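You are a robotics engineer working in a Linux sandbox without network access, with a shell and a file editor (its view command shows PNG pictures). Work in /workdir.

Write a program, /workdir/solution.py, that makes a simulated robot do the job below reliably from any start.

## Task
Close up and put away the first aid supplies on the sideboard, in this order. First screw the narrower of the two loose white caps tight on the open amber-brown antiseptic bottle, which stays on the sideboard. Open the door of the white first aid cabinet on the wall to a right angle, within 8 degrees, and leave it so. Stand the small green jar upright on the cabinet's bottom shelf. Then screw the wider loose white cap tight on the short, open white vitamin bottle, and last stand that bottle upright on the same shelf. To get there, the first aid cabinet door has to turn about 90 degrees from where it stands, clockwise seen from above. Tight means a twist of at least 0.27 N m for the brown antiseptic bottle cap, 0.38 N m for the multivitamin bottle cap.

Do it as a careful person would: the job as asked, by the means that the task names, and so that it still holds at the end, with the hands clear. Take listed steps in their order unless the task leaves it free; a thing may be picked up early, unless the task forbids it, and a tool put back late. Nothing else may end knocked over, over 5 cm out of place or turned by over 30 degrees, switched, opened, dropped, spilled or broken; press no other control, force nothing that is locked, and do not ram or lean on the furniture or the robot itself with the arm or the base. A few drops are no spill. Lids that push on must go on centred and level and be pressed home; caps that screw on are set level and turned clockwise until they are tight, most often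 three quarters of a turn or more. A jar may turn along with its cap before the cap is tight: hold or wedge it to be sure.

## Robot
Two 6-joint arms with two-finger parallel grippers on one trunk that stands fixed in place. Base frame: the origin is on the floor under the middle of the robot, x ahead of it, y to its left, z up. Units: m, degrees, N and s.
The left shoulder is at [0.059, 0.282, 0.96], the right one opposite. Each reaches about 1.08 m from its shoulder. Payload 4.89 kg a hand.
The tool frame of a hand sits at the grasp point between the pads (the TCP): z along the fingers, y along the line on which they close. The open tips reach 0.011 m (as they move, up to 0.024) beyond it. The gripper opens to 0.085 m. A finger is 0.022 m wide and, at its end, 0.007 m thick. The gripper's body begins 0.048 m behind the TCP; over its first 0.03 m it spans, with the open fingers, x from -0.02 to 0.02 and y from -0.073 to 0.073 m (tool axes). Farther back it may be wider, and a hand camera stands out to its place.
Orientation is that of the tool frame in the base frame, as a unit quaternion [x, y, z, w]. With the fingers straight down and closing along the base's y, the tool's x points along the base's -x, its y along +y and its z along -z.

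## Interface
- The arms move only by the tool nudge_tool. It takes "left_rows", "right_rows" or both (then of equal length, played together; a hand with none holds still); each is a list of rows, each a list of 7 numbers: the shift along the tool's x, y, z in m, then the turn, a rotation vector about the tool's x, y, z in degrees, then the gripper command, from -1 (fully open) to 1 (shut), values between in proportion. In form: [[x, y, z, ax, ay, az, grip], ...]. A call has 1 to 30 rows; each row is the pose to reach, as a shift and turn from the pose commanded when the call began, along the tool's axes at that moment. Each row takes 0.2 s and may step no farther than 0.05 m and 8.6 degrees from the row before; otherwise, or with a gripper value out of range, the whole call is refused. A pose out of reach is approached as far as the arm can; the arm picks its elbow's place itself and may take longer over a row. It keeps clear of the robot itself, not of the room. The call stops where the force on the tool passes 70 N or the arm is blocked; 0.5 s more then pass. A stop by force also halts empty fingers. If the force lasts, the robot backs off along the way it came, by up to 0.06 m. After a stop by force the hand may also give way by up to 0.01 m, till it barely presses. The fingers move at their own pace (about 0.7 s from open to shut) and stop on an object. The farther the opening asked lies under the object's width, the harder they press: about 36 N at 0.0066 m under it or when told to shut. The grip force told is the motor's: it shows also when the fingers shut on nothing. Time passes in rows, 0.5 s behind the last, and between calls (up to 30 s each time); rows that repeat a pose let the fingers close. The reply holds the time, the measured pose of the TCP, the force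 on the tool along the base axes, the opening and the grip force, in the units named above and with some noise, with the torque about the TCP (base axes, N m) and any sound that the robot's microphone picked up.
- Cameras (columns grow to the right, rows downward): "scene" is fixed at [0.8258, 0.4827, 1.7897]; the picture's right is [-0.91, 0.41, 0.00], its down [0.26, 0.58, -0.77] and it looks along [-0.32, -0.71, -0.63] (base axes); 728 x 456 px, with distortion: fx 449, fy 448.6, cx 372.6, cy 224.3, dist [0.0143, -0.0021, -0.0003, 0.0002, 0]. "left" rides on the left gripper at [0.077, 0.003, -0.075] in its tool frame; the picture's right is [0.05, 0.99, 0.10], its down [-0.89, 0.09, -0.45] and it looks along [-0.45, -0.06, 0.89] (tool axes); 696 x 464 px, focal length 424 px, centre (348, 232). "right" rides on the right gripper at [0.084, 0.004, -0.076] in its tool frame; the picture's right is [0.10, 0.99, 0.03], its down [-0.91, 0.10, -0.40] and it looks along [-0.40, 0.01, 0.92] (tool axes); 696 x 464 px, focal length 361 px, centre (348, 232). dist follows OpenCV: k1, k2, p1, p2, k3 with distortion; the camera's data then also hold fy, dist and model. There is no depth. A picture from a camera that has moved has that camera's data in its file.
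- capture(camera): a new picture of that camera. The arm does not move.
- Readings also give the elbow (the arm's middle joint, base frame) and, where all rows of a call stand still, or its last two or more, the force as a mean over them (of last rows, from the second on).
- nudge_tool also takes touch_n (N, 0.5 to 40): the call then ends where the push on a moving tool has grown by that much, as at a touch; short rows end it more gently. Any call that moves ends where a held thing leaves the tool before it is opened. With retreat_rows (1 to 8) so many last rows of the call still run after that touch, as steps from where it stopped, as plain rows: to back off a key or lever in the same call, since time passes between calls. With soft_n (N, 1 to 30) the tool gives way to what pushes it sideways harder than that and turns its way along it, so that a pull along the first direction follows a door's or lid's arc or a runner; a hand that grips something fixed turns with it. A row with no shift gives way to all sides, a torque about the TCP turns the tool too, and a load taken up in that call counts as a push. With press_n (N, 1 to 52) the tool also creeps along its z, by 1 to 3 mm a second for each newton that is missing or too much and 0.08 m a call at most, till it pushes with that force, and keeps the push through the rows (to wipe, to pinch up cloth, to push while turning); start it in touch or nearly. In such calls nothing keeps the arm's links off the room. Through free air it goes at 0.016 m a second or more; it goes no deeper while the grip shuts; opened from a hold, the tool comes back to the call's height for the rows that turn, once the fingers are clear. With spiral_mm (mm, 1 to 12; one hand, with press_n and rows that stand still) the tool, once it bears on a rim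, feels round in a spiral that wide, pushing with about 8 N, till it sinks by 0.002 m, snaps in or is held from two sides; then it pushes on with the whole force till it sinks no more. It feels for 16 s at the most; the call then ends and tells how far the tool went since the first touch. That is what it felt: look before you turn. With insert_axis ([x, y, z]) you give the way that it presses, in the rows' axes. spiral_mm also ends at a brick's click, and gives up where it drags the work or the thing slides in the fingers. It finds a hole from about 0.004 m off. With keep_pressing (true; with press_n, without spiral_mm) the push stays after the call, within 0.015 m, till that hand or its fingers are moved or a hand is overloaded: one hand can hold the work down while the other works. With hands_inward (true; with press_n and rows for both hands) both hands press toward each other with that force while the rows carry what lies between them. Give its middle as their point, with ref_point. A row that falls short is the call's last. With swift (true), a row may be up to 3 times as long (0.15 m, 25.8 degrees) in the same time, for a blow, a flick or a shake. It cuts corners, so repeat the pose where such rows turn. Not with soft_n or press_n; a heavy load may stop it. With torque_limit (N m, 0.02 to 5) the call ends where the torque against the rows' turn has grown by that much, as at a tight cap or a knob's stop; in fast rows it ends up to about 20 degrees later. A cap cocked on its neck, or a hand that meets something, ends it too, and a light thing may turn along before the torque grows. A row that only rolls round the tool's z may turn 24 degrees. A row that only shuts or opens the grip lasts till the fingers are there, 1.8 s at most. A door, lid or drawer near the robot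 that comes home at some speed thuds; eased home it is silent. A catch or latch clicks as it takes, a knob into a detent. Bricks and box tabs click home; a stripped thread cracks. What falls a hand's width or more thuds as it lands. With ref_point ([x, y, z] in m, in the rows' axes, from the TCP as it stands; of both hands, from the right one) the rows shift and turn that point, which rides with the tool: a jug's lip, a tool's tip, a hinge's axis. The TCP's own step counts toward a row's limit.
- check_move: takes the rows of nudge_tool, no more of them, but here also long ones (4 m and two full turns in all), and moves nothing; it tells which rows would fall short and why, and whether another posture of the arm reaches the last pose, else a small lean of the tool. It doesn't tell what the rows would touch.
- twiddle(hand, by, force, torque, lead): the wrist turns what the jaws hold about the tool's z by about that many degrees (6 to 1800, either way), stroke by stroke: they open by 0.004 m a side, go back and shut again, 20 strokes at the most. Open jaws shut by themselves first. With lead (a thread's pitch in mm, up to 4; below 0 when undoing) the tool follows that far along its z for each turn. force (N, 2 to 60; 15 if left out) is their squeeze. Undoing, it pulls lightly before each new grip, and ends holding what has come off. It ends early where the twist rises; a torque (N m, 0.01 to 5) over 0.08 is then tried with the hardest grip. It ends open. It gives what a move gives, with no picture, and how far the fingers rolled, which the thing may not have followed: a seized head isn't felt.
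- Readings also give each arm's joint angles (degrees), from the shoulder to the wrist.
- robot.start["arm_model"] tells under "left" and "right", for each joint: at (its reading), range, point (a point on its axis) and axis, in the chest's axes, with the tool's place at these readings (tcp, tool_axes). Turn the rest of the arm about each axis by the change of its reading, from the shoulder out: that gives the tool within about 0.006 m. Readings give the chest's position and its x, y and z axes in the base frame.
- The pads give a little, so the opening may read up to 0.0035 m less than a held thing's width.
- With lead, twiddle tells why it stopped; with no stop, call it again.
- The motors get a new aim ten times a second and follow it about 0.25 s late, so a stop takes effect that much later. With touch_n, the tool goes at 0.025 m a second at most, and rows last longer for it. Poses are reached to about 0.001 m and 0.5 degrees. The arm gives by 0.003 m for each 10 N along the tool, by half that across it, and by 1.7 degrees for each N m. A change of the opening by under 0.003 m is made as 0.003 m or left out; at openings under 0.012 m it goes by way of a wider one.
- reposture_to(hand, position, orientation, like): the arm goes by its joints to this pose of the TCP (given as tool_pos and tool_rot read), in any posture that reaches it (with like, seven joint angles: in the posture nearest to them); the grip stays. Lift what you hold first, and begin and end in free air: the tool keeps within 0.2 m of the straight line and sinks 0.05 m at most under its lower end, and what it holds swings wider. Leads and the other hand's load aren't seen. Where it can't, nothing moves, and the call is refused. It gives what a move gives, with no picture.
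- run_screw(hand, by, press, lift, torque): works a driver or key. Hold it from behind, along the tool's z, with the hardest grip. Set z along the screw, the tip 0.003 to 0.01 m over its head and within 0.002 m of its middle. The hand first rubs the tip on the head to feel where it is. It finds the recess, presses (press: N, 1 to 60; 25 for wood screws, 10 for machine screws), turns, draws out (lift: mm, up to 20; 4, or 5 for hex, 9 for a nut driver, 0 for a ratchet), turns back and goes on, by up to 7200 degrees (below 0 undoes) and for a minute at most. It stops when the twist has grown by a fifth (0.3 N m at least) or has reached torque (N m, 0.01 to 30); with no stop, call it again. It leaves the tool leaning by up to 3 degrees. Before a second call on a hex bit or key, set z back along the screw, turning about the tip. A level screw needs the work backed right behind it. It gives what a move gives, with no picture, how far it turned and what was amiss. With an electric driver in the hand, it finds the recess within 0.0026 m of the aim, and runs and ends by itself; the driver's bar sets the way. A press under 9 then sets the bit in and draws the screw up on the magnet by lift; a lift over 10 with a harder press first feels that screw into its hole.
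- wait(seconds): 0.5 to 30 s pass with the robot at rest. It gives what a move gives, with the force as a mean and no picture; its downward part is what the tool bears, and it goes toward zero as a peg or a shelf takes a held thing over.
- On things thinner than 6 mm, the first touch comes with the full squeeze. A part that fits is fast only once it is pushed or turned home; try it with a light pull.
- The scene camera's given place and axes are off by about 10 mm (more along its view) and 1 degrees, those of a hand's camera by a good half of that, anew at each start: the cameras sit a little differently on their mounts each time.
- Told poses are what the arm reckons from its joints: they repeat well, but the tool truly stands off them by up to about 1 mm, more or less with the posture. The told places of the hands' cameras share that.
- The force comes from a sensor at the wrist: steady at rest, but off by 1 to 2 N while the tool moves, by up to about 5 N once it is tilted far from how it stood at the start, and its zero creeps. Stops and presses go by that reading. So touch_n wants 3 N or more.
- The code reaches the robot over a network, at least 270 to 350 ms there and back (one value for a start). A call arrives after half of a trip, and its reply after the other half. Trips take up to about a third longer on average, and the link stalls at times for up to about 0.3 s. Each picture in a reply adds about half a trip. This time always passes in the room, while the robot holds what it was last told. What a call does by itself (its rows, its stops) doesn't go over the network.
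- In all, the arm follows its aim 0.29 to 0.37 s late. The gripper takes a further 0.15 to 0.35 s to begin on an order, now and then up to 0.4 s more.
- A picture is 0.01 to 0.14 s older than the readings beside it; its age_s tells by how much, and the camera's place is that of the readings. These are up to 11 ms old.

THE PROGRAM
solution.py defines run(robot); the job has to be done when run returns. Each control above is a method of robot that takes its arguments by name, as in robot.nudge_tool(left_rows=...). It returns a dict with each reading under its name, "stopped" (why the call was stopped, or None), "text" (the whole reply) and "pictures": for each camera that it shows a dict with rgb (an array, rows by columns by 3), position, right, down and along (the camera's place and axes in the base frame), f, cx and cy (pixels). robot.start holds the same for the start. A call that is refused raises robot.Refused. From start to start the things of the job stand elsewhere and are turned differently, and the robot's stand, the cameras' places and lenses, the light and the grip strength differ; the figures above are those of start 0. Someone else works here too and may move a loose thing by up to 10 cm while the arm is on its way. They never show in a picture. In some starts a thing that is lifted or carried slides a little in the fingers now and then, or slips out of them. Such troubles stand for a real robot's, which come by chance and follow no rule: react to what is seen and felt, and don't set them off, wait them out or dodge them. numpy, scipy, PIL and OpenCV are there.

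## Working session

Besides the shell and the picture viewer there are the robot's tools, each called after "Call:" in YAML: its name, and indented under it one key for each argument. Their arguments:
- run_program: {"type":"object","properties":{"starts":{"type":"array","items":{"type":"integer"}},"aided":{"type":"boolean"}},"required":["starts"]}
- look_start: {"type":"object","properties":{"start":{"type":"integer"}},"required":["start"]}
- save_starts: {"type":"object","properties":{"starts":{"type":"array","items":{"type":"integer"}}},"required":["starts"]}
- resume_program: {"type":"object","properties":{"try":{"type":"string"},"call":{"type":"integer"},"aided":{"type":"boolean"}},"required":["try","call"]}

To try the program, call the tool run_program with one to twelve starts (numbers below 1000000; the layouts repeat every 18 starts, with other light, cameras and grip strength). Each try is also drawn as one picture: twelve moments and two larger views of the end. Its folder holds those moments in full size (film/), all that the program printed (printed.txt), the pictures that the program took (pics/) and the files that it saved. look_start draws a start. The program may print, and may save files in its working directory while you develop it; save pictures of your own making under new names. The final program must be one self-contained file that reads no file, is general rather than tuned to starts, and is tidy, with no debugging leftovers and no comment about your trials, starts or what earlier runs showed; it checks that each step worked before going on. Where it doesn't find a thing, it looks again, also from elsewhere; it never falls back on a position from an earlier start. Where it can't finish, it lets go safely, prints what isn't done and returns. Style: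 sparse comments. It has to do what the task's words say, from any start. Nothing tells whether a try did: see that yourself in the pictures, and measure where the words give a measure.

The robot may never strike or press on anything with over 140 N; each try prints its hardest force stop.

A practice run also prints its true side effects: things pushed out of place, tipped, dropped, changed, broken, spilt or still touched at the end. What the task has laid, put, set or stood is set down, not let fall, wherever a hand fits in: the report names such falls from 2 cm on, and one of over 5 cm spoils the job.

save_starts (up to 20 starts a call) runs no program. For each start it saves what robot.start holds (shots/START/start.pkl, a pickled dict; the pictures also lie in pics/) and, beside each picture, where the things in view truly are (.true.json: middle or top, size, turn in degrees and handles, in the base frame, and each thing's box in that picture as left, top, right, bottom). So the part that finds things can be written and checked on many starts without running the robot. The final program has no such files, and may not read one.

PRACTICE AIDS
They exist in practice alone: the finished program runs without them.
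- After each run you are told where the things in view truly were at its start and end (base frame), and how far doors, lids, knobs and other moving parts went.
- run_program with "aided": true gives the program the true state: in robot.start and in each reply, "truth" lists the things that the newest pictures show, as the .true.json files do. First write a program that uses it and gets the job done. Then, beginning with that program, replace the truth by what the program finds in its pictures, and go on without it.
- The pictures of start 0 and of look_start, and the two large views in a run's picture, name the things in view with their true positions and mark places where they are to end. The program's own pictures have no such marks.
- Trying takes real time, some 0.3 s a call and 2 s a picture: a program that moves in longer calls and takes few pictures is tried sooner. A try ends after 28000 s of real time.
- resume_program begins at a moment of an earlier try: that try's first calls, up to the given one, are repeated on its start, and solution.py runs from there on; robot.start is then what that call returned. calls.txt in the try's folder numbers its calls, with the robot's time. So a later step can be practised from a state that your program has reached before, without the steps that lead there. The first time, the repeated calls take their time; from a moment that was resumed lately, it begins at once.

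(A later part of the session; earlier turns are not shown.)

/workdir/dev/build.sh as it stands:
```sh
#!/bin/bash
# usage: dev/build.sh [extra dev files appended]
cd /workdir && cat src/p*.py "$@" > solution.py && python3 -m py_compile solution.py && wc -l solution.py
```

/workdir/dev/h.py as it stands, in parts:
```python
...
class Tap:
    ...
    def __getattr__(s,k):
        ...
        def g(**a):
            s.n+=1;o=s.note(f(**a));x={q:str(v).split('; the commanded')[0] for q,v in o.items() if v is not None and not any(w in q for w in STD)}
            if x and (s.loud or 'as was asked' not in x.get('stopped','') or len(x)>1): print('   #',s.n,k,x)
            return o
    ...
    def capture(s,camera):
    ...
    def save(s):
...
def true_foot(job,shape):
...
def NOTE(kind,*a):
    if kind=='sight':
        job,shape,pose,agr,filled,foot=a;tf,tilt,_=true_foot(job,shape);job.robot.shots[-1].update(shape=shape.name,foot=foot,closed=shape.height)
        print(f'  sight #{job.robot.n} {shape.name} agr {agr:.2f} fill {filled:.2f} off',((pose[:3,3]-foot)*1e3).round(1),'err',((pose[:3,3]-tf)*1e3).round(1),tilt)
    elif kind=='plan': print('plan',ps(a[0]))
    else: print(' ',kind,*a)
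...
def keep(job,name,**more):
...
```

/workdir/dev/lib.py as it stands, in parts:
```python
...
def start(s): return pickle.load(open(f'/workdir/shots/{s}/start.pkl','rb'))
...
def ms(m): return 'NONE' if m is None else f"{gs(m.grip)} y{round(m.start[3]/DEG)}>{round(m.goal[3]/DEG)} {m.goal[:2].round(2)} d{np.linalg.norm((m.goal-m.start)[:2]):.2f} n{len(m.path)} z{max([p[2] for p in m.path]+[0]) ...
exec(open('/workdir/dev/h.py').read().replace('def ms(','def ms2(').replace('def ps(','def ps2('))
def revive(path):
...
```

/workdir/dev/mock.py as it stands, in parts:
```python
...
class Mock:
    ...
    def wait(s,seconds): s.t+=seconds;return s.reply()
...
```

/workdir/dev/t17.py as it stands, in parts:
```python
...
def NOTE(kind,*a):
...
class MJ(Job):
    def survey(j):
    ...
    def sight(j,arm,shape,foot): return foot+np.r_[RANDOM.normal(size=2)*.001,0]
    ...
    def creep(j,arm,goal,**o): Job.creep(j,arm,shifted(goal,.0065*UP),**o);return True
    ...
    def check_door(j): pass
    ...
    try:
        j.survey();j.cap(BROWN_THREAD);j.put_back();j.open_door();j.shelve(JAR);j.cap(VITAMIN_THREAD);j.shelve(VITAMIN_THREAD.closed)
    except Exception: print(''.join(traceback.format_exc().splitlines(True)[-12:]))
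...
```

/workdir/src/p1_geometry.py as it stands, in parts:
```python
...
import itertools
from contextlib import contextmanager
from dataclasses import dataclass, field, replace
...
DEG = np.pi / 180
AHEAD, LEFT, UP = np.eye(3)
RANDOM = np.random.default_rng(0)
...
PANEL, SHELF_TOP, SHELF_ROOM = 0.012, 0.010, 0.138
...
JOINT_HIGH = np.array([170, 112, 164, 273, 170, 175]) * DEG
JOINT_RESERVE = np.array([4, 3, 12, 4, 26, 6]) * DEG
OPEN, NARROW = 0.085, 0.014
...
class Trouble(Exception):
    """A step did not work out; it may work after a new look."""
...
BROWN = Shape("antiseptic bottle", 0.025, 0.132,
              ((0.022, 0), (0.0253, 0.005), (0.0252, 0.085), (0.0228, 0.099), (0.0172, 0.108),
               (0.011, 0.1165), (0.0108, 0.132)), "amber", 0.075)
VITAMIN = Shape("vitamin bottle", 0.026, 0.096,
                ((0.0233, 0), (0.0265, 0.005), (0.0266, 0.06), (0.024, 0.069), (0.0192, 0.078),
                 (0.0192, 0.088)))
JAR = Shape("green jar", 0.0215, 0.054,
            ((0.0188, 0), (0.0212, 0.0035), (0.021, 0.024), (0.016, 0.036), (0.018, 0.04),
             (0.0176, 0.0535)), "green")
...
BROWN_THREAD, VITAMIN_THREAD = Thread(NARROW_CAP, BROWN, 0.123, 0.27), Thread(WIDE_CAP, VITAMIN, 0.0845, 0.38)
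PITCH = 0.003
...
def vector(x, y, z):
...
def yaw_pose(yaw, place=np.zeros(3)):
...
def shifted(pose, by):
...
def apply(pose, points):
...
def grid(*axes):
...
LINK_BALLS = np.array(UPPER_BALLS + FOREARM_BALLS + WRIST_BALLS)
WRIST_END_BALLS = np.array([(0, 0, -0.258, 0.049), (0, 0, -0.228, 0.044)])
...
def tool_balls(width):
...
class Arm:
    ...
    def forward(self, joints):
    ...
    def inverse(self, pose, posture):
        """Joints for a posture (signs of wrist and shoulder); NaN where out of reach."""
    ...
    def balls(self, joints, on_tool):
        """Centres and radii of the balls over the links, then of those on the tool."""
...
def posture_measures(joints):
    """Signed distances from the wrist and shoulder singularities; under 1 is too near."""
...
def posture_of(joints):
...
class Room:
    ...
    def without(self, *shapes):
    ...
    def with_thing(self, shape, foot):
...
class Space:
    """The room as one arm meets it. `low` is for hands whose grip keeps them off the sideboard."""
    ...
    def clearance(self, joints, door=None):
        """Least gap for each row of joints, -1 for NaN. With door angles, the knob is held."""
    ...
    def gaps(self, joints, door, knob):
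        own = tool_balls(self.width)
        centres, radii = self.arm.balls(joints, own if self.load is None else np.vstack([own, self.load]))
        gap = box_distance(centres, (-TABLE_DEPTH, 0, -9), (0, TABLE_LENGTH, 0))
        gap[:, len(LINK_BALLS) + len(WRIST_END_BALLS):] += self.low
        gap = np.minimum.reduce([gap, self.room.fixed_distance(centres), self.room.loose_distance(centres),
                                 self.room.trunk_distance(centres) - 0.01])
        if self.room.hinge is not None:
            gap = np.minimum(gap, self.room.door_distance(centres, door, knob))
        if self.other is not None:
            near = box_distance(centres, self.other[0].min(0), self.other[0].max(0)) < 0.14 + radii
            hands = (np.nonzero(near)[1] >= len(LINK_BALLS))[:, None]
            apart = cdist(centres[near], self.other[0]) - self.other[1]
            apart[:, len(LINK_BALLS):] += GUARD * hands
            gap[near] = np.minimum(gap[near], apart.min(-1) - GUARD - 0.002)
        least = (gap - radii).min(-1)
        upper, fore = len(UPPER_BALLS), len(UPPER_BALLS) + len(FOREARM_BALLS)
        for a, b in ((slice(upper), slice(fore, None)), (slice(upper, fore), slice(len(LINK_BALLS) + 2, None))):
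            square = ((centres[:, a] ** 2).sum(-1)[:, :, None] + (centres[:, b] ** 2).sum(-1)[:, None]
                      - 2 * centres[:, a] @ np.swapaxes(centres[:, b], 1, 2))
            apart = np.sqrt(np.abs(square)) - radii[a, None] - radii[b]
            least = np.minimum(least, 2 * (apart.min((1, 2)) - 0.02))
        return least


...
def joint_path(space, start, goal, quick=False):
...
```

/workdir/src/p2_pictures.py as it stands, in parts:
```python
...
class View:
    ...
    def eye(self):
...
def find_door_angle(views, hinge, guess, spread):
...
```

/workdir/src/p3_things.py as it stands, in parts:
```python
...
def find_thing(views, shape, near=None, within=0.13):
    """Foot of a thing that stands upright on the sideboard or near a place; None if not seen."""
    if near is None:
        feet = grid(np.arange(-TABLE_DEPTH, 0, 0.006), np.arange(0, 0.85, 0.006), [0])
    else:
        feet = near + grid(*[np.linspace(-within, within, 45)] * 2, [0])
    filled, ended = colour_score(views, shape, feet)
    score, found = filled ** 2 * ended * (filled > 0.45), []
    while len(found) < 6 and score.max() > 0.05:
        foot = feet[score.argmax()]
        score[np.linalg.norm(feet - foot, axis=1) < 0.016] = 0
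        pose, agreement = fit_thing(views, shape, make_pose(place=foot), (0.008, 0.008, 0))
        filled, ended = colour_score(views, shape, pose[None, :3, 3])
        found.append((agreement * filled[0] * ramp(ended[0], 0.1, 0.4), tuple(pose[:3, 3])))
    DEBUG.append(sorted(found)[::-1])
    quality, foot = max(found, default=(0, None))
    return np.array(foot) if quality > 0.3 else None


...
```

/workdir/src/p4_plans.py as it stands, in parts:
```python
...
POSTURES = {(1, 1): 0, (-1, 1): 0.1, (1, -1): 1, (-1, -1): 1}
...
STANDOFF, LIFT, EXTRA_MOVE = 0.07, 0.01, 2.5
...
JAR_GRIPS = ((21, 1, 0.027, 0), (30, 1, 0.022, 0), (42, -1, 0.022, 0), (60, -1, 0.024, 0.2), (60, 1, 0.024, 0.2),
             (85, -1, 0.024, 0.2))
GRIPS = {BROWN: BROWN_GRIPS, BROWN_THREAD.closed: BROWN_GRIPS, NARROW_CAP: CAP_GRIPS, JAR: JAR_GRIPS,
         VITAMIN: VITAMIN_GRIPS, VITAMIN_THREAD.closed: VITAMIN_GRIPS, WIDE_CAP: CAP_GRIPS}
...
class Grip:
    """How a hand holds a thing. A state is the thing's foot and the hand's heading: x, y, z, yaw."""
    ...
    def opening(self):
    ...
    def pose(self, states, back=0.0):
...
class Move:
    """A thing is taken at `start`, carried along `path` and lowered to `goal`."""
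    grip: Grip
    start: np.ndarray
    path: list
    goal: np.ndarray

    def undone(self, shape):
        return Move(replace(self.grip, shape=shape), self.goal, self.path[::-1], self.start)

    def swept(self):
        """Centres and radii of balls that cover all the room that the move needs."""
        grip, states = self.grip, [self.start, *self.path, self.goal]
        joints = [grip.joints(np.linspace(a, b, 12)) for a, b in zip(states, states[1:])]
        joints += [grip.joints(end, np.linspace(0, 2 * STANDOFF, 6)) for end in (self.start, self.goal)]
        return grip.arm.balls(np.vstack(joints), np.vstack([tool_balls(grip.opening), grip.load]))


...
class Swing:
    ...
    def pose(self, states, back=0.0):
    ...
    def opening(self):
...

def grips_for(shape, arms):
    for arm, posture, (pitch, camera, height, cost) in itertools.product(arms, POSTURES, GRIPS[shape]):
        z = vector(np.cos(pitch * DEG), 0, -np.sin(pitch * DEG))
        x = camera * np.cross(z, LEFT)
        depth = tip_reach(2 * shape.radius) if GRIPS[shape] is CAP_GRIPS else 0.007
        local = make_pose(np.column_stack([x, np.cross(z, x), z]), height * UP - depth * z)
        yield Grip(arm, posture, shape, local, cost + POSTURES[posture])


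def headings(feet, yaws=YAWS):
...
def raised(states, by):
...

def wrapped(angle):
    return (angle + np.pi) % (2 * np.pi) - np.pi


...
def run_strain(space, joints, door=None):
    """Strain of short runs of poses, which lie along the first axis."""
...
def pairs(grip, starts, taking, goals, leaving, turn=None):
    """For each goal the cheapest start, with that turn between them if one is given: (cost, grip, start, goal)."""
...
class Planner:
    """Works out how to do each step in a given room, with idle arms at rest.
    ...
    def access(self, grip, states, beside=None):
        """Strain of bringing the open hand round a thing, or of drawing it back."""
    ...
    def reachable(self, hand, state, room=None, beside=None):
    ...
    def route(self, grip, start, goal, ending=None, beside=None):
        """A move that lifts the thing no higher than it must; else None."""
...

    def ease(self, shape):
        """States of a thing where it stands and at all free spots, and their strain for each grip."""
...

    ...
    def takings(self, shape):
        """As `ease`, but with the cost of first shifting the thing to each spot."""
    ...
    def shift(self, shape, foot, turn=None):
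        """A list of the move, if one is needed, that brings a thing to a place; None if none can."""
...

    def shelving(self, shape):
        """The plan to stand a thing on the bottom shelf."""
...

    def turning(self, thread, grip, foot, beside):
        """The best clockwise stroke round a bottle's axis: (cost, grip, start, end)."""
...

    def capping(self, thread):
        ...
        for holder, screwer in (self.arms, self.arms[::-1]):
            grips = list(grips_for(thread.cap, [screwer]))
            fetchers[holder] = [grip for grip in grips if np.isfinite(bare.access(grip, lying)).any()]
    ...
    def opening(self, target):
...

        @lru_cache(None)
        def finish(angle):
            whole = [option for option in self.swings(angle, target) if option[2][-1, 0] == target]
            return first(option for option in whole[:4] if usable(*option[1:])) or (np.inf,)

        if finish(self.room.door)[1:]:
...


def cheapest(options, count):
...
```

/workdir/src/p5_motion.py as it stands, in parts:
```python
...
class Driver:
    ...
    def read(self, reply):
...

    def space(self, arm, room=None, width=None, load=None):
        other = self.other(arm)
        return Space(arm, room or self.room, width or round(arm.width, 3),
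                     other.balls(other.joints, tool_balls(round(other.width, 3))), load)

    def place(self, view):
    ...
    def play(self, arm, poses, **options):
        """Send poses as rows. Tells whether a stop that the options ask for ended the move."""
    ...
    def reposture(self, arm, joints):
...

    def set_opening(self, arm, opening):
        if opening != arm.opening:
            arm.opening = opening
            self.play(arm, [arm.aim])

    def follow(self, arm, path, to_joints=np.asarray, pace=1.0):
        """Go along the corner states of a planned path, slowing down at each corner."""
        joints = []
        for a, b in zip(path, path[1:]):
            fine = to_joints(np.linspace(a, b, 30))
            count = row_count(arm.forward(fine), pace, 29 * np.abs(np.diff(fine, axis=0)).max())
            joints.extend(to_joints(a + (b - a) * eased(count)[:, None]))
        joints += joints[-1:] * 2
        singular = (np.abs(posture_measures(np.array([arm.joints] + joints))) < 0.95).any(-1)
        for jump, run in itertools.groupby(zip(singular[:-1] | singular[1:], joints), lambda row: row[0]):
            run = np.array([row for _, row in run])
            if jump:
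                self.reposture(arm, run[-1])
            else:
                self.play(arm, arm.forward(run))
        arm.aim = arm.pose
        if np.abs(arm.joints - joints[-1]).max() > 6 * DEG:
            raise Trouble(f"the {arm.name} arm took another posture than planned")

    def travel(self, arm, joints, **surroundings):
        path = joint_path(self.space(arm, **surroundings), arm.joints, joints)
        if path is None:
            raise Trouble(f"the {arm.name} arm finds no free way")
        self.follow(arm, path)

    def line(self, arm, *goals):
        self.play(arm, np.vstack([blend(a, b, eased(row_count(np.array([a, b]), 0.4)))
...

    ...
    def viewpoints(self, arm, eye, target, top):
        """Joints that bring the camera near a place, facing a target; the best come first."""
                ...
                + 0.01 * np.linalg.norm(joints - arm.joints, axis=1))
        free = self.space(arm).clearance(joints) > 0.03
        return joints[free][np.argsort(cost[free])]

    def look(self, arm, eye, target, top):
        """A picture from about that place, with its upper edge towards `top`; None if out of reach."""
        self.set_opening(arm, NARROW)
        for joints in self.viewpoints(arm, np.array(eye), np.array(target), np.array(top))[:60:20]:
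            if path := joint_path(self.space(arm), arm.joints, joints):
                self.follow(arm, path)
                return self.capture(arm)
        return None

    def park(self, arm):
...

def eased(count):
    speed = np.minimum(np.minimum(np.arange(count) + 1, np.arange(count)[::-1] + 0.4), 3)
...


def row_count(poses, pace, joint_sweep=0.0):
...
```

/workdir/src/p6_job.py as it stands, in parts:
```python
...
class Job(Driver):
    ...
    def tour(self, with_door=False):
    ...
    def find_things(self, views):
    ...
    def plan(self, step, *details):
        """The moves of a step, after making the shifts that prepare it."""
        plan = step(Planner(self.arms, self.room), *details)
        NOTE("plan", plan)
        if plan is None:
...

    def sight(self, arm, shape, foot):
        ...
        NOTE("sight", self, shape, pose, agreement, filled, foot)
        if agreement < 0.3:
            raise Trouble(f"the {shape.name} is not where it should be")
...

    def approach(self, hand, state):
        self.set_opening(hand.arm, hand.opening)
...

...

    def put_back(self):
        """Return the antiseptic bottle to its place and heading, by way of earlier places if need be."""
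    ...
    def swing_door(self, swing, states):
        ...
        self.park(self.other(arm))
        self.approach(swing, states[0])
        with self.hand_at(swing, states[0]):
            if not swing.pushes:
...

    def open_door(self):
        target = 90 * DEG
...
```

```bash
cd /workdir && python3 - <<'E'
def sub(path,pairs):
    s=open(path).read()
    for a,b in pairs:
        assert a in s,(path,a)
        s=s.replace(a,b)
    open(path,'w').write(s)
def between(path,a,b,new):
    s=open(path).read();i=s.index(a);j=s.index(b,i) if b else len(s);open(path,'w').write(s[:i]+new+s[j:])
import inspect
open('dev/ed.py','w').write('''def sub(path,pairs):
    s=open(path).read()
    for a,b in pairs:
        assert a in s,(path,a)
        s=s.replace(a,b)
    open(path,'w').write(s)
def between(path,a,b,new):
    s=open(path).read();i=s.index(a);j=s.index(b,i) if b else len(s);open(path,'w').write(s[:i]+new+s[j:])
P1,P2,P3,P4,P5,P6=sorted(__import__('glob').glob('/workdir/src/p*.py'))
''')
exec(open('dev/ed.py').read())
sub(P1,[("np.array([4, 3, 12, 4, 26, 6])","np.array([1.5, 2, 12, 2, 26, 6])"),
('''        gap[:, len(LINK_BALLS) + len(WRIST_END_BALLS):] += self.low
''','''        if self.low:
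            hand = slice(len(LINK_BALLS), len(LINK_BALLS) + len(own))
            gap[:, hand] += (gap[:, hand] > own[:, 3] + 0.002) | (own[:, 2] > -0.02)
            gap[:, hand.stop:] = 1
''')])
sub(P4,[('''    path: list
    goal: np.ndarray
''','''    path: list
    goal: np.ndarray
    arrival: Grip = None
    change: list = None
'''),('''    """A thing is taken at `start`, carried along `path` and lowered to `goal`."""''',
'''    """A thing is taken at `start`, carried along `path` and lowered to `goal`.

    Where it arrives in another posture, the joints of `change` replace the first leg of the path.
    """'''),
('''    def undone(self''','''    def legs(self, start):
        if self.change is None:
            return [([start] + self.path, self.grip.joints)]
        return [([start, self.path[0]], self.grip.joints), (self.change, np.asarray), (self.path[1:], self.arrival.joints)]

    def undone(self'''),
("(85, -1, 0.024, 0.2))","(85, -1, 0.024, 0.2), (29, -1, 0.023, 0.3))")])
between(P4,"    def shelving(self","    def turning(",'''    def shelf_ease(self, shape):
        """States of a thing on the bottom shelf, and for each grip the strain of putting it there."""
        places = grid(shape.radius + np.array([0.031, 0.04]), np.arange(-0.32, -0.05, 0.0075), [SHELF_TOP])
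        goals, ease = headings(self.room.hinge + places, np.arange(-54, 55, 6) * DEG), {}
        for grip in grips_for(shape, self.arms):
            release = self.access(grip, raised(goals, 0.002))
            joints = np.where(np.isfinite(release)[:, None], grip.joints(way_in(goals)), np.nan)
            ease[grip] = (release + run_strain(self.carrying(grip), joints)) / 2
        return goals, ease

    def shelving(self, shape, later=None):
        """The plan to stand a thing on the bottom shelf, leaving a good place for a later one."""
        (starts, takings), (goals, ease), options, crowding = self.takings(shape), self.shelf_ease(shape), [], 0
        if later:
            others, costs = self.shelf_ease(later)
            costs = np.min([grip.cost + strains for grip, strains in costs.items()], 0)
            apart = np.abs(goals[:, 1:2] - others[:, 1])
            crowding = np.minimum((costs + np.interp(apart, (0, 0.075, 0.09), (50, 2, 0))).min(1), 50)
        for arrival, leaving in ease.items():
            leaving = leaving + crowding
            for spice in (0, 1 + 3 * RANDOM.random(len(starts))):
                options += cheapest(pairs(arrival, starts, takings[arrival] + spice, goals, leaving), 1)
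            for grip, taking in takings.items():
                if grip.arm is arrival.arm and np.array_equal(grip.local, arrival.local):
                    options.append((3 * EXTRA_MOVE + grip.cost + taking.min() + leaving.min(),
                                    grip, starts[taking.argmin()], goals[leaving.argmin()], arrival))
        for _, grip, start, goal, *arrival in cheapest(options, 12):
            ending = list(way_in(goal)[[0, -1]])
            move = self.reposturing(grip, start, goal, ending, *arrival) if arrival else self.route(grip, start, goal, ending)
            if move and (shifts := self.shift(shape, start[:3])) is not None:
                return shifts, [move]
        return None

''')
sub(P4,[('''    def ease(self, shape):''','''    def reposturing(self, grip, start, goal, ending, arrival):
        """A move for a closed thing, during which the arm changes its posture; else None."""
        lifted = raised(start, LIFT)
        change = joint_path(self.carrying(grip), grip.joints(lifted), arrival.joints(ending[0]))
        if change and self.reachable(grip, start, self.room.with_thing(grip.shape, start[:3])):
            return Move(grip, start, [lifted] + ending, goal, arrival, change)
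        return None

    def ease(self, shape):'''),
('''def grips_for(shape, arms):
    for arm, posture, (pitch, camera, height, cost) in itertools.product(arms, POSTURES, GRIPS[shape]):
''','''@lru_cache(None)
def grips_of(shape, arm):
    grips = []
    for posture, (pitch, camera, height, cost) in itertools.product(POSTURES, GRIPS[shape]):
'''),
('''        yield Grip(arm, posture, shape, local, cost + POSTURES[posture])
''','''        grips.append(Grip(arm, posture, shape, local, cost + POSTURES[posture]))
    return grips


def grips_for(shape, arms):
    return [grip for arm in arms for grip in grips_of(shape, arm)]
'''),("list(grips_for(thread.cap, [screwer]))","grips_of(thread.cap, screwer)"),
('''def wrapped(angle):''','''def way_in(goals):
    """States that lead from outside the cabinet to just over the goals."""
    inward = vector(np.cos(goals[..., 3]), np.sin(goals[..., 3]), 0) @ np.eye(3, 4)
    return np.linspace(raised(goals, LIFT) - 0.09 * inward, raised(goals, LIFT), 5)


def wrapped(angle):''')])
between(P5,"    def set_opening(","    def line(",'''    def set_opening(self, arm, opening):
        if opening != arm.opening:
            arm.opening = opening
            self.play(arm, [arm.aim])

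    def follow(self, arm, joints):
        """Go through rows of joints and come to rest; singularities are crossed by the joints."""
        joints = np.vstack([joints, joints[-1], joints[-1]])
        singular = (np.abs(posture_measures(np.vstack([arm.joints, joints]))) < 0.95).any(-1)
        for jump, run in itertools.groupby(zip(singular[:-1] | singular[1:], joints), lambda row: row[0]):
            run = np.array([row for _, row in run])
            if jump:
                self.reposture(arm, run[-1])
            else:
                self.play(arm, arm.forward(run))
        arm.aim = arm.pose
        if np.abs(arm.joints - joints[-1]).max() > 6 * DEG:
            raise Trouble(f"the {arm.name} arm took another posture than planned")

    def travel(self, arm, joints, opening):
        """Take the empty hand to these joints by a free way."""
        path = joint_path(self.space(arm, opening), arm.joints, joints)
        if path is None:
            raise Trouble(f"the {arm.name} arm finds no free way")
        arm.opening = opening
        self.follow(arm, paced(arm, path))

''')
sub(P5,[('''    def space(self, arm, room=None, width=None, load=None):
        other = self.other(arm)
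        return Space(arm, room or self.room, width or round(arm.width, 3),
                     other.balls(other.joints, tool_balls(round(other.width, 3))), load)
''','''    def space(self, arm, width):
        other = self.other(arm)
        return Space(arm, self.room, width, other.balls(other.joints, tool_balls(round(other.width, 3))))
'''),("self.space(arm).clearance(joints) > 0.03","self.space(arm, NARROW).clearance(joints) > 0.03"),
('''        self.set_opening(arm, NARROW)
        for joints in self.viewpoints(arm, np.array(eye), np.array(target), np.array(top))[:60:20]:
            if path := joint_path(self.space(arm), arm.joints, joints):
                self.follow(arm, path)
                return self.capture(arm)
''','''        for joints in self.viewpoints(arm, np.array(eye), np.array(target), np.array(top))[:60:20]:
            with suppress(Trouble):
                self.travel(arm, joints, NARROW)
                return self.capture(arm)
'''),('''            self.set_opening(arm, NARROW)
            self.travel(arm, arm.rest)
''','''            self.travel(arm, arm.rest, NARROW)
'''),
('''def eased(count):''','''def paced(arm, path, to_joints=np.asarray, pace=1.0):
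    """Rows of joints along the corner states of a path, slowing down at each corner."""
    rows = []
    for a, b in zip(path, path[1:]):
        fine = to_joints(np.linspace(a, b, 30))
        if np.isnan(fine).any():
            raise Trouble(f"the way leaves the {arm.name} arm's reach")
        count = row_count(arm.forward(fine), pace, 29 * np.abs(np.diff(fine, axis=0)).max())
        rows.extend(to_joints(a + (b - a) * eased(count)[:, None]))
    return np.array(rows)


def eased(count):''')])
sub(P1,[("import contextmanager","import contextmanager, suppress")])
between(P6,"    def approach(self","    def put_back",'''    def holds(self, arm, radius):
        return -0.006 < arm.width - 2 * radius < 0.004

    def clasp(self, arm, radius, name):
        self.set_opening(arm, 2 * radius - SQUEEZE)
        if not self.holds(arm, radius):
            NOTE("clasp", arm.width, 2 * radius)
            raise Trouble(f"the {arm.name} hand has missed the {name}")

    def withdraw(self, hand, state):
        """Open the hand and draw it back as far as the way is free."""
        arm = hand.arm
        self.set_opening(arm, hand.opening)
        poses = arm.aim @ np.linalg.inv(hand.pose(state)) @ hand.pose(state, np.linspace(0, STANDOFF, 8))
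        gaps = self.space(arm, hand.opening).clearance(arm.inverse(poses, posture_of(arm.joints)))
        free = np.logical_and.accumulate(gaps[1:] > max(min(gaps[0], 0) - 0.004, -0.03))
        if free.any():
            self.line(arm, poses[free.sum()])

    @contextmanager
    def hand_at(self, hand, state):
        """Move in from the standoff; let go and draw back afterwards, whatever happens."""
        try:
            self.line(hand.arm, hand.pose(state, STANDOFF - 0.02), hand.pose(state))
            yield state
        finally:
            self.withdraw(hand, state)

    def reach(self, move):
        grip = move.grip
        self.travel(grip.arm, grip.joints(move.start, STANDOFF), grip.opening)
        foot = self.sight(grip.arm, grip.shape, self.room.things[grip.shape])
        return self.hand_at(grip, np.append(foot, move.start[3]))

    @contextmanager
    def carrying(self, move, state):
        """Grip a thing and carry it along its path; after trouble, it is brought back if still held."""
        arm, shape = move.grip.arm, move.grip.shape
        rows = np.vstack([paced(arm, *leg, pace=0.6) for leg in move.legs(state)])
        self.clasp(arm, shape.radius, shape.name)
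        try:
            NOTE("held", self, move.grip)
            self.follow(arm, rows)
            NOTE("held", self, move.grip)
            yield
            if not self.holds(arm, shape.radius):
                raise Trouble(f"the {shape.name} has slipped out")
        except (Trouble, self.robot.Refused):
            NOTE("held", self, move.grip)
            self.read(self.robot.wait(seconds=0.5))
            if self.holds(arm, shape.radius):
                rows = rows[np.linalg.norm(rows - arm.joints, axis=1).argmin()::-1]
                self.line(arm, arm.forward(rows[0]))
                self.follow(arm, rows)
            raise

    def set_down(self, move, state):
        grip = move.grip
        with self.carrying(move, state):
            touched = self.creep(grip.arm, grip.pose(raised(move.goal, -0.007)), touch_n=4)
        now = grip.state(grip.arm.pose, move.goal)
        NOTE("lower", touched, now - move.goal)
        self.room = self.room.with_thing(grip.shape, (*now[:2], move.goal[2]))
        if grip.shape.name == BROWN.name:
            self.trail = [earlier + (0, 0, 0, state[3] - now[3]) for earlier in self.trail + [state * (1, 1, 0, 0)]]
        return now

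    def transfer(self, move):
        arm, shape = move.grip.arm, move.grip.shape
        self.park(self.other(arm))
        with self.reach(move) as state:
            self.set_down(move, state)
        self.room = self.room.with_thing(shape, self.sight(arm, shape, move.goal[:3]))

    def seat(self, thread, move, state):
        grip, arm, neck = move.grip, move.grip.arm, self.room.things[thread.bottle] + thread.seat * UP
        with self.carrying(move, state):
            held = grip.state(arm.pose, move.goal)[:3]
            goal = np.append(neck + held - self.sight(arm, thread.cap, held), move.goal[3])
            self.line(arm, grip.pose(raised(goal, thread.bottle.height - thread.seat + 0.008)))
            self.creep(arm, grip.pose(raised(goal, -0.006)), touch_n=4)
            NOTE("touch", grip.state(arm.pose, goal) - goal)
            if grip.state(arm.pose, goal)[2] > goal[2] + 0.003:
                self.play(arm, [arm.aim] * 3, press_n=8, spiral_mm=7, insert_axis=(-arm.aim[2, :3]).tolist())
                NOTE("spiral", grip.state(arm.pose, goal) - goal)
            if abs(grip.state(arm.pose, goal)[2] - goal[2]) > 0.003:
                raise Trouble(f"the {thread.cap.name} does not go onto the neck")
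        self.room = self.room.with_thing(thread.cap, neck)

    def screw(self, thread, move, state):
        grip, arm, turned = move.grip, move.grip.arm, 0
        helix = np.array([0, 0, -PITCH / (2 * np.pi), -1])
        while True:
            self.clasp(arm, thread.cap.radius, thread.cap.name)
            idle = arm.torque[2]
            stroke = state + np.outer(np.arange(0, move.start[3] - move.goal[3] + DEG, 5 * DEG)[1:], helix)
            stopped = self.play(arm, grip.pose(stroke), torque_limit=0.2)
            now = grip.state(arm.pose, stroke[len(stroke) // 2])
            turned += state[3] - now[3]
            if stopped or arm.torque[2] - idle > 0.2:
                for _ in range(10):
                    if arm.torque[2] - idle > 2 * thread.twist:
                        NOTE("tight", round(turned / DEG), now[2].round(4), (arm.torque[2] - idle).round(2))
                        return
                    self.play(arm, [yaw_pose(-2 * DEG, now[:3]) @ shifted(arm.aim, -now[:3])])
            if turned > 6 * np.pi:
                raise Trouble(f"the {thread.cap.name} does not get tight")
            self.set_opening(arm, grip.opening)
            state = raised(state, helix[2] * (state[3] - now[3]))
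            self.follow(arm, paced(arm, [now, state], grip.joints))

    def cap(self, thread):
        bring, fetch, turn = self.plan(Planner.capping, thread)
        holder, bottle = bring.grip.arm, thread.bottle
        self.park(self.other(holder))
        with self.reach(bring) as state:
            if bring.path:
                state = self.set_down(bring, state)
                self.set_opening(holder, bring.grip.opening)
            self.clasp(holder, bottle.radius, bottle.name)
            self.room = self.room.with_thing(bottle, bring.grip.state(holder.pose, state)[:3] * (1, 1, 0))
            with self.reach(fetch) as lying:
                self.seat(thread, fetch, lying)
            with self.reach(turn) as seated:
                self.screw(thread, turn, seated)
            self.loose = [shape for shape in self.loose if shape not in (bottle, thread.cap)] + [thread.closed]
            self.room = self.room.with_thing(thread.closed, self.room.things[bottle]).without(bottle, thread.cap)
            if bottle is BROWN and bring.path:
                self.park(self.other(holder))
                self.set_down(bring.undone(thread.closed), state)

''')
sub(P6,[("        self.approach(swing, states[0])\n","        self.travel(arm, swing.joints(states[0], STANDOFF), swing.opening)\n")])
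between(P6,"    def open_door(",None,'''    def check_door(self):
        for arm in self.arms[::-1]:
            self.park(self.other(arm))
            if view := self.look(arm, *OPEN_DOOR_LOOK):
                self.room = replace(self.room, door=find_door_angle([view], self.room.hinge, 52 * DEG, 53 * DEG))
                NOTE("angle", (self.room.door / DEG).round(1), view.eye.round(2))
                return
        raise Trouble("the door cannot be seen")

    def open_door(self):
        target = 91 * DEG
        while abs(self.room.door - target) > 3 * DEG:
            swing = Planner(self.arms, self.room).opening(target)
            if swing is None:
                raise Trouble("no hand can swing the door")
            NOTE("swing", swing[0].arm.name, swing[0].posture, swing[0].pushes, (swing[1][[0, -1]] / DEG).round().tolist())
            self.swing_door(*swing)
            self.check_door()

    def check_shelf(self):
        self.park(self.arms[0])
        self.look(self.arms[1], *SHELF_LOOK)

    def shelve(self, shape, later=None):
        self.transfer(*self.plan(Planner.shelving, shape, later))
        self.loose.remove(shape)

    def look_again(self):
        for arm in self.arms:
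            self.park(arm)
        self.room = replace(self.room, clutter=None)
        self.find_things(self.tour()[0])

    def steps(self):
        return (("the survey", self.survey),
                ("capping the antiseptic bottle", lambda: BROWN in self.loose and self.cap(BROWN_THREAD)),
                ("putting the antiseptic bottle back", self.put_back),
                ("opening the cabinet", self.open_door),
                ("looking at the shelf", self.check_shelf),
                ("putting the green jar away", lambda: self.shelve(JAR, VITAMIN_THREAD.closed)),
                ("capping the vitamin bottle", lambda: VITAMIN in self.loose and self.cap(VITAMIN_THREAD)),
                ("putting the vitamin bottle away", lambda: self.shelve(VITAMIN_THREAD.closed)))

    def attempt(self, step):
        for left in range(ATTEMPTS, 0, -1):
            try:
                if left < ATTEMPTS and self.room.hinge is not None:
                    self.look_again()
                return step()
            except (Trouble, self.robot.Refused) as trouble:
                NOTE("trouble", self, trouble)
                if left == 1:
                    raise


SQUEEZE, ATTEMPTS = 0.013, 3
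OPEN_DOOR_LOOK = ((-0.75, -0.05, 0.5), (-0.25, 0.33, 0.5), -LEFT)
SHELF_LOOK = ((-0.5, 0.2, 0.44), (-0.08, 0.25, 0.37), -LEFT)
''')
sub(P6,[("        plan = step(Planner(self.arms, self.room), *details)\n","""        if missing := [shape.name for shape in self.loose if shape not in self.room.things]:
            raise Trouble(f"the {missing[0]} is not to be seen")
        plan = step(Planner(self.arms, self.room), *details)
"""),("if agreement < 0.3:","if agreement < 0.42:")])
sub(P3,[("if quality > 0.3 else None","if quality > (0.55 if shape.height < 0.03 else 0.4) else None")])
sub('dev/h.py',[("    elif kind=='plan'","""    elif kind=='trouble': print('TROUBLE #',a[0].robot.n,repr(a[1])[:300])
    elif kind=='held':
        job,g=a;job.capture(g.arm);job.robot.shots[-1].update(held=g.shape.name,closed=g.shape.height,local=g.local);tf,tilt,_=true_foot(job,g.shape)
        print('  held #',job.robot.n,(apply(g.local@np.linalg.inv(g.arm.pose),tf)*1e3).round(1),tilt,g.arm.width)
    elif kind=='plan'"""),("            if x and (s.loud or 'as was asked' not in x.get('stopped','') or len(x)>1)","            if x and (s.loud or not any(w in x.get('stopped','') for w in('as was asked','it sank and','amount asked')) or len(x)>1+('it sank' in x['stopped']))")])
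sub('dev/t17.py',[("        j.survey();j.cap(BROWN_THREAD);j.put_back();j.open_door();j.shelve(JAR);j.cap(VITAMIN_THREAD);j.shelve(VITAMIN_THREAD.closed)","        for name,step in j.steps(): step()")])
E
cat > dev/e9.py <<'E'

def run(robot):
    robot=Tap(robot);j=Job(robot);ok='FAILED'
    try:
        for k,(name,step) in enumerate(j.steps()):
            j.attempt(step);keep(j,f'k{k}')
        ok='DONE'
    except Exception: print(''.join(traceback.format_exc().splitlines(True)[-14:]))
    finally: robot.save()
    print('\n'*2500+ok,k,'cpu',round(time.process_time()))
E
dev/build.sh dev/h.py dev/e9.py; cd dev; (OMP_NUM_THREADS=1 timeout 560 python3 t17.py 6 7 > /tmp/a.txt 2>&1 &  OMP_NUM_THREADS=1 timeout 560 python3 t17.py 10 1 > /tmp/b.txt 2>&1; wait); cat /tmp/a.txt /tmp/b.txt
```

```text
1846 solution.py
== 6
 plan S:l(1, 1) p35- y-40>-70 [-0.26  0.07] d0.19 n5 z0.01 | r(-1, 1) p12+ y20>20 [-0.26  0.07] d0.00 n0 z0.00 | l(1, 1) p80- y10>-10 [-0.26  0.07] d0.12 n4 z0.19 | l(1, 1) p90- y90>-40 [-0.26  0.07] d0.00 n0 z0.00
 plan l(1, 1) p35- y-70>-40 [-0.11  0.19] d0.19 n2 z0.01
  swing left (1, 1) False [[0.0, 0.0], [57.0, 42.0]]
  swing right (1, 1) True [[57.0, -56.0], [91.0, -35.0]]
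 plan NONE
  File "/workdir/dev/t17.py", line 24, in <module>
    for name,step in j.steps(): step()
                                ~~~~^^
  File "/workdir/src/p6_job.py", line 266, in <lambda>
    ("putting the green jar away", lambda: self.shelve(JAR, VITAMIN_THREAD.closed)),
                                           ~~~~~~~~~~~^^^^^^^^^^^^^^^^^^^^^^^^^^^^
  File "/workdir/src/p6_job.py", line 251, in shelve
    self.transfer(*self.plan(Planner.shelving, shape, later))
                   ~~~~~~~~~^^^^^^^^^^^^^^^^^^^^^^^^^^^^^^^^
  File "/workdir/src/p6_job.py", line 58, in plan
    raise Trouble("no free way was found")
lib.Trouble: no free way was found

6 cpu 39 sim 223 61
== 7
 plan S:r(-1, 1) p24+ y0>-10 [-0.33  0.25] d0.21 n2 z0.01 | l(-1, 1) p3+ y-30>-30 [-0.33  0.25] d0.00 n0 z0.00 | r(1, 1) p80- y-50>-60 [-0.33  0.25] d0.18 n3 z0.19 | r(1, 1) p90- y-20>-150 [-0.33  0.25] d0.00 n0 z0.00
 plan r(-1, 1) p24+ y-10>0 [-0.12  0.3 ] d0.21 n2 z0.01
  swing right (1, 1) False [[0.0, 0.0], [29.0, 14.0]]
  swing right (-1, 1) True [[29.0, -42.0], [91.0, 14.0]]
 plan r(-1, 1) p21+ y50>0 [-0.09  0.24] d0.23 n3 z0.34
 plan S:r(1, 1) p15+ y140>140 [-0.33  0.34] d0.29 n5 z0.01 | l(-1, 1) p8+ y-10>-10 [-0.33  0.34] d0.00 n0 z0.00 | r(1, 1) p90- y130>180 [-0.33  0.34] d0.19 n3 z0.15 | r(1, 1) p90- y50>-70 [-0.33  0.34] d0.00 n0 z0.00
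 plan r(-1, 1) p15+ y0>0 [-0.09  0.15] d0.30 n3 z0.34
7 cpu 87 sim 463 132
== 10
 plan S:l(1, 1) p28- y0>-20 [-0.28  0.1 ] d0.25 n6 z0.03 | r(-1, 1) p3+ y20>20 [-0.28  0.1 ] d0.00 n0 z0.00 | l(1, 1) p80- y-60>-60 [-0.28  0.1 ] d0.12 n3 z0.19 | l(1, 1) p90- y-60>-190 [-0.28  0.1 ] d0.00 n0 z0.00
 plan l(1, 1) p28- y-20>0 [-0.15  0.31] d0.25 n6 z0.12
  swing left (1, 1) False [[0.0, 0.0], [57.0, 42.0]]
  swing right (1, 1) True [[57.0, -56.0], [91.0, -35.0]]
 plan NONE
  File "/workdir/dev/t17.py", line 24, in <module>
    for name,step in j.steps(): step()
                                ~~~~^^
  File "/workdir/src/p6_job.py", line 266, in <lambda>
    ("putting the green jar away", lambda: self.shelve(JAR, VITAMIN_THREAD.closed)),
                                           ~~~~~~~~~~~^^^^^^^^^^^^^^^^^^^^^^^^^^^^
  File "/workdir/src/p6_job.py", line 251, in shelve
    self.transfer(*self.plan(Planner.shelving, shape, later))
                   ~~~~~~~~~^^^^^^^^^^^^^^^^^^^^^^^^^^^^^^^^
  File "/workdir/src/p6_job.py", line 58, in plan
    raise Trouble("no free way was found")
lib.Trouble: no free way was found

10 cpu 53 sim 226 63
== 1
 plan r(1, 1) p28- y30>30 [-0.31  0.13] d0.17 n4 z0.01 | l(1, 1) p80- y-80>-90 [-0.31  0.13] d0.11 n5 z0.19 | l(1, 1) p90- y90>-30 [-0.31  0.13] d0.00 n0 z0.00
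  swing left (1, 1) False [[0.0, 0.0], [91.0, 56.0]]
 plan S:l(1, 1) p42- y-70>-100 [-0.28  0.1 ] d0.30 n6 z0.01 | r(1, 1) p29- y70>36 [-0.09  0.27] d0.25 n3 z0.34
 plan l(-1, 1) p8+ y-40>-40 [-0.37  0.33] d0.00 n0 z0.00 | r(1, 1) p90- y-90>-80 [-0.37  0.33] d0.14 n3 z0.15 | r(1, 1) p90- y20>-100 [-0.37  0.33] d0.00 n0 z0.00
 plan r(1, 1) p28- y0>0 [-0.09  0.18] d0.32 n3 z0.34
1 cpu 50 sim 326 97
```

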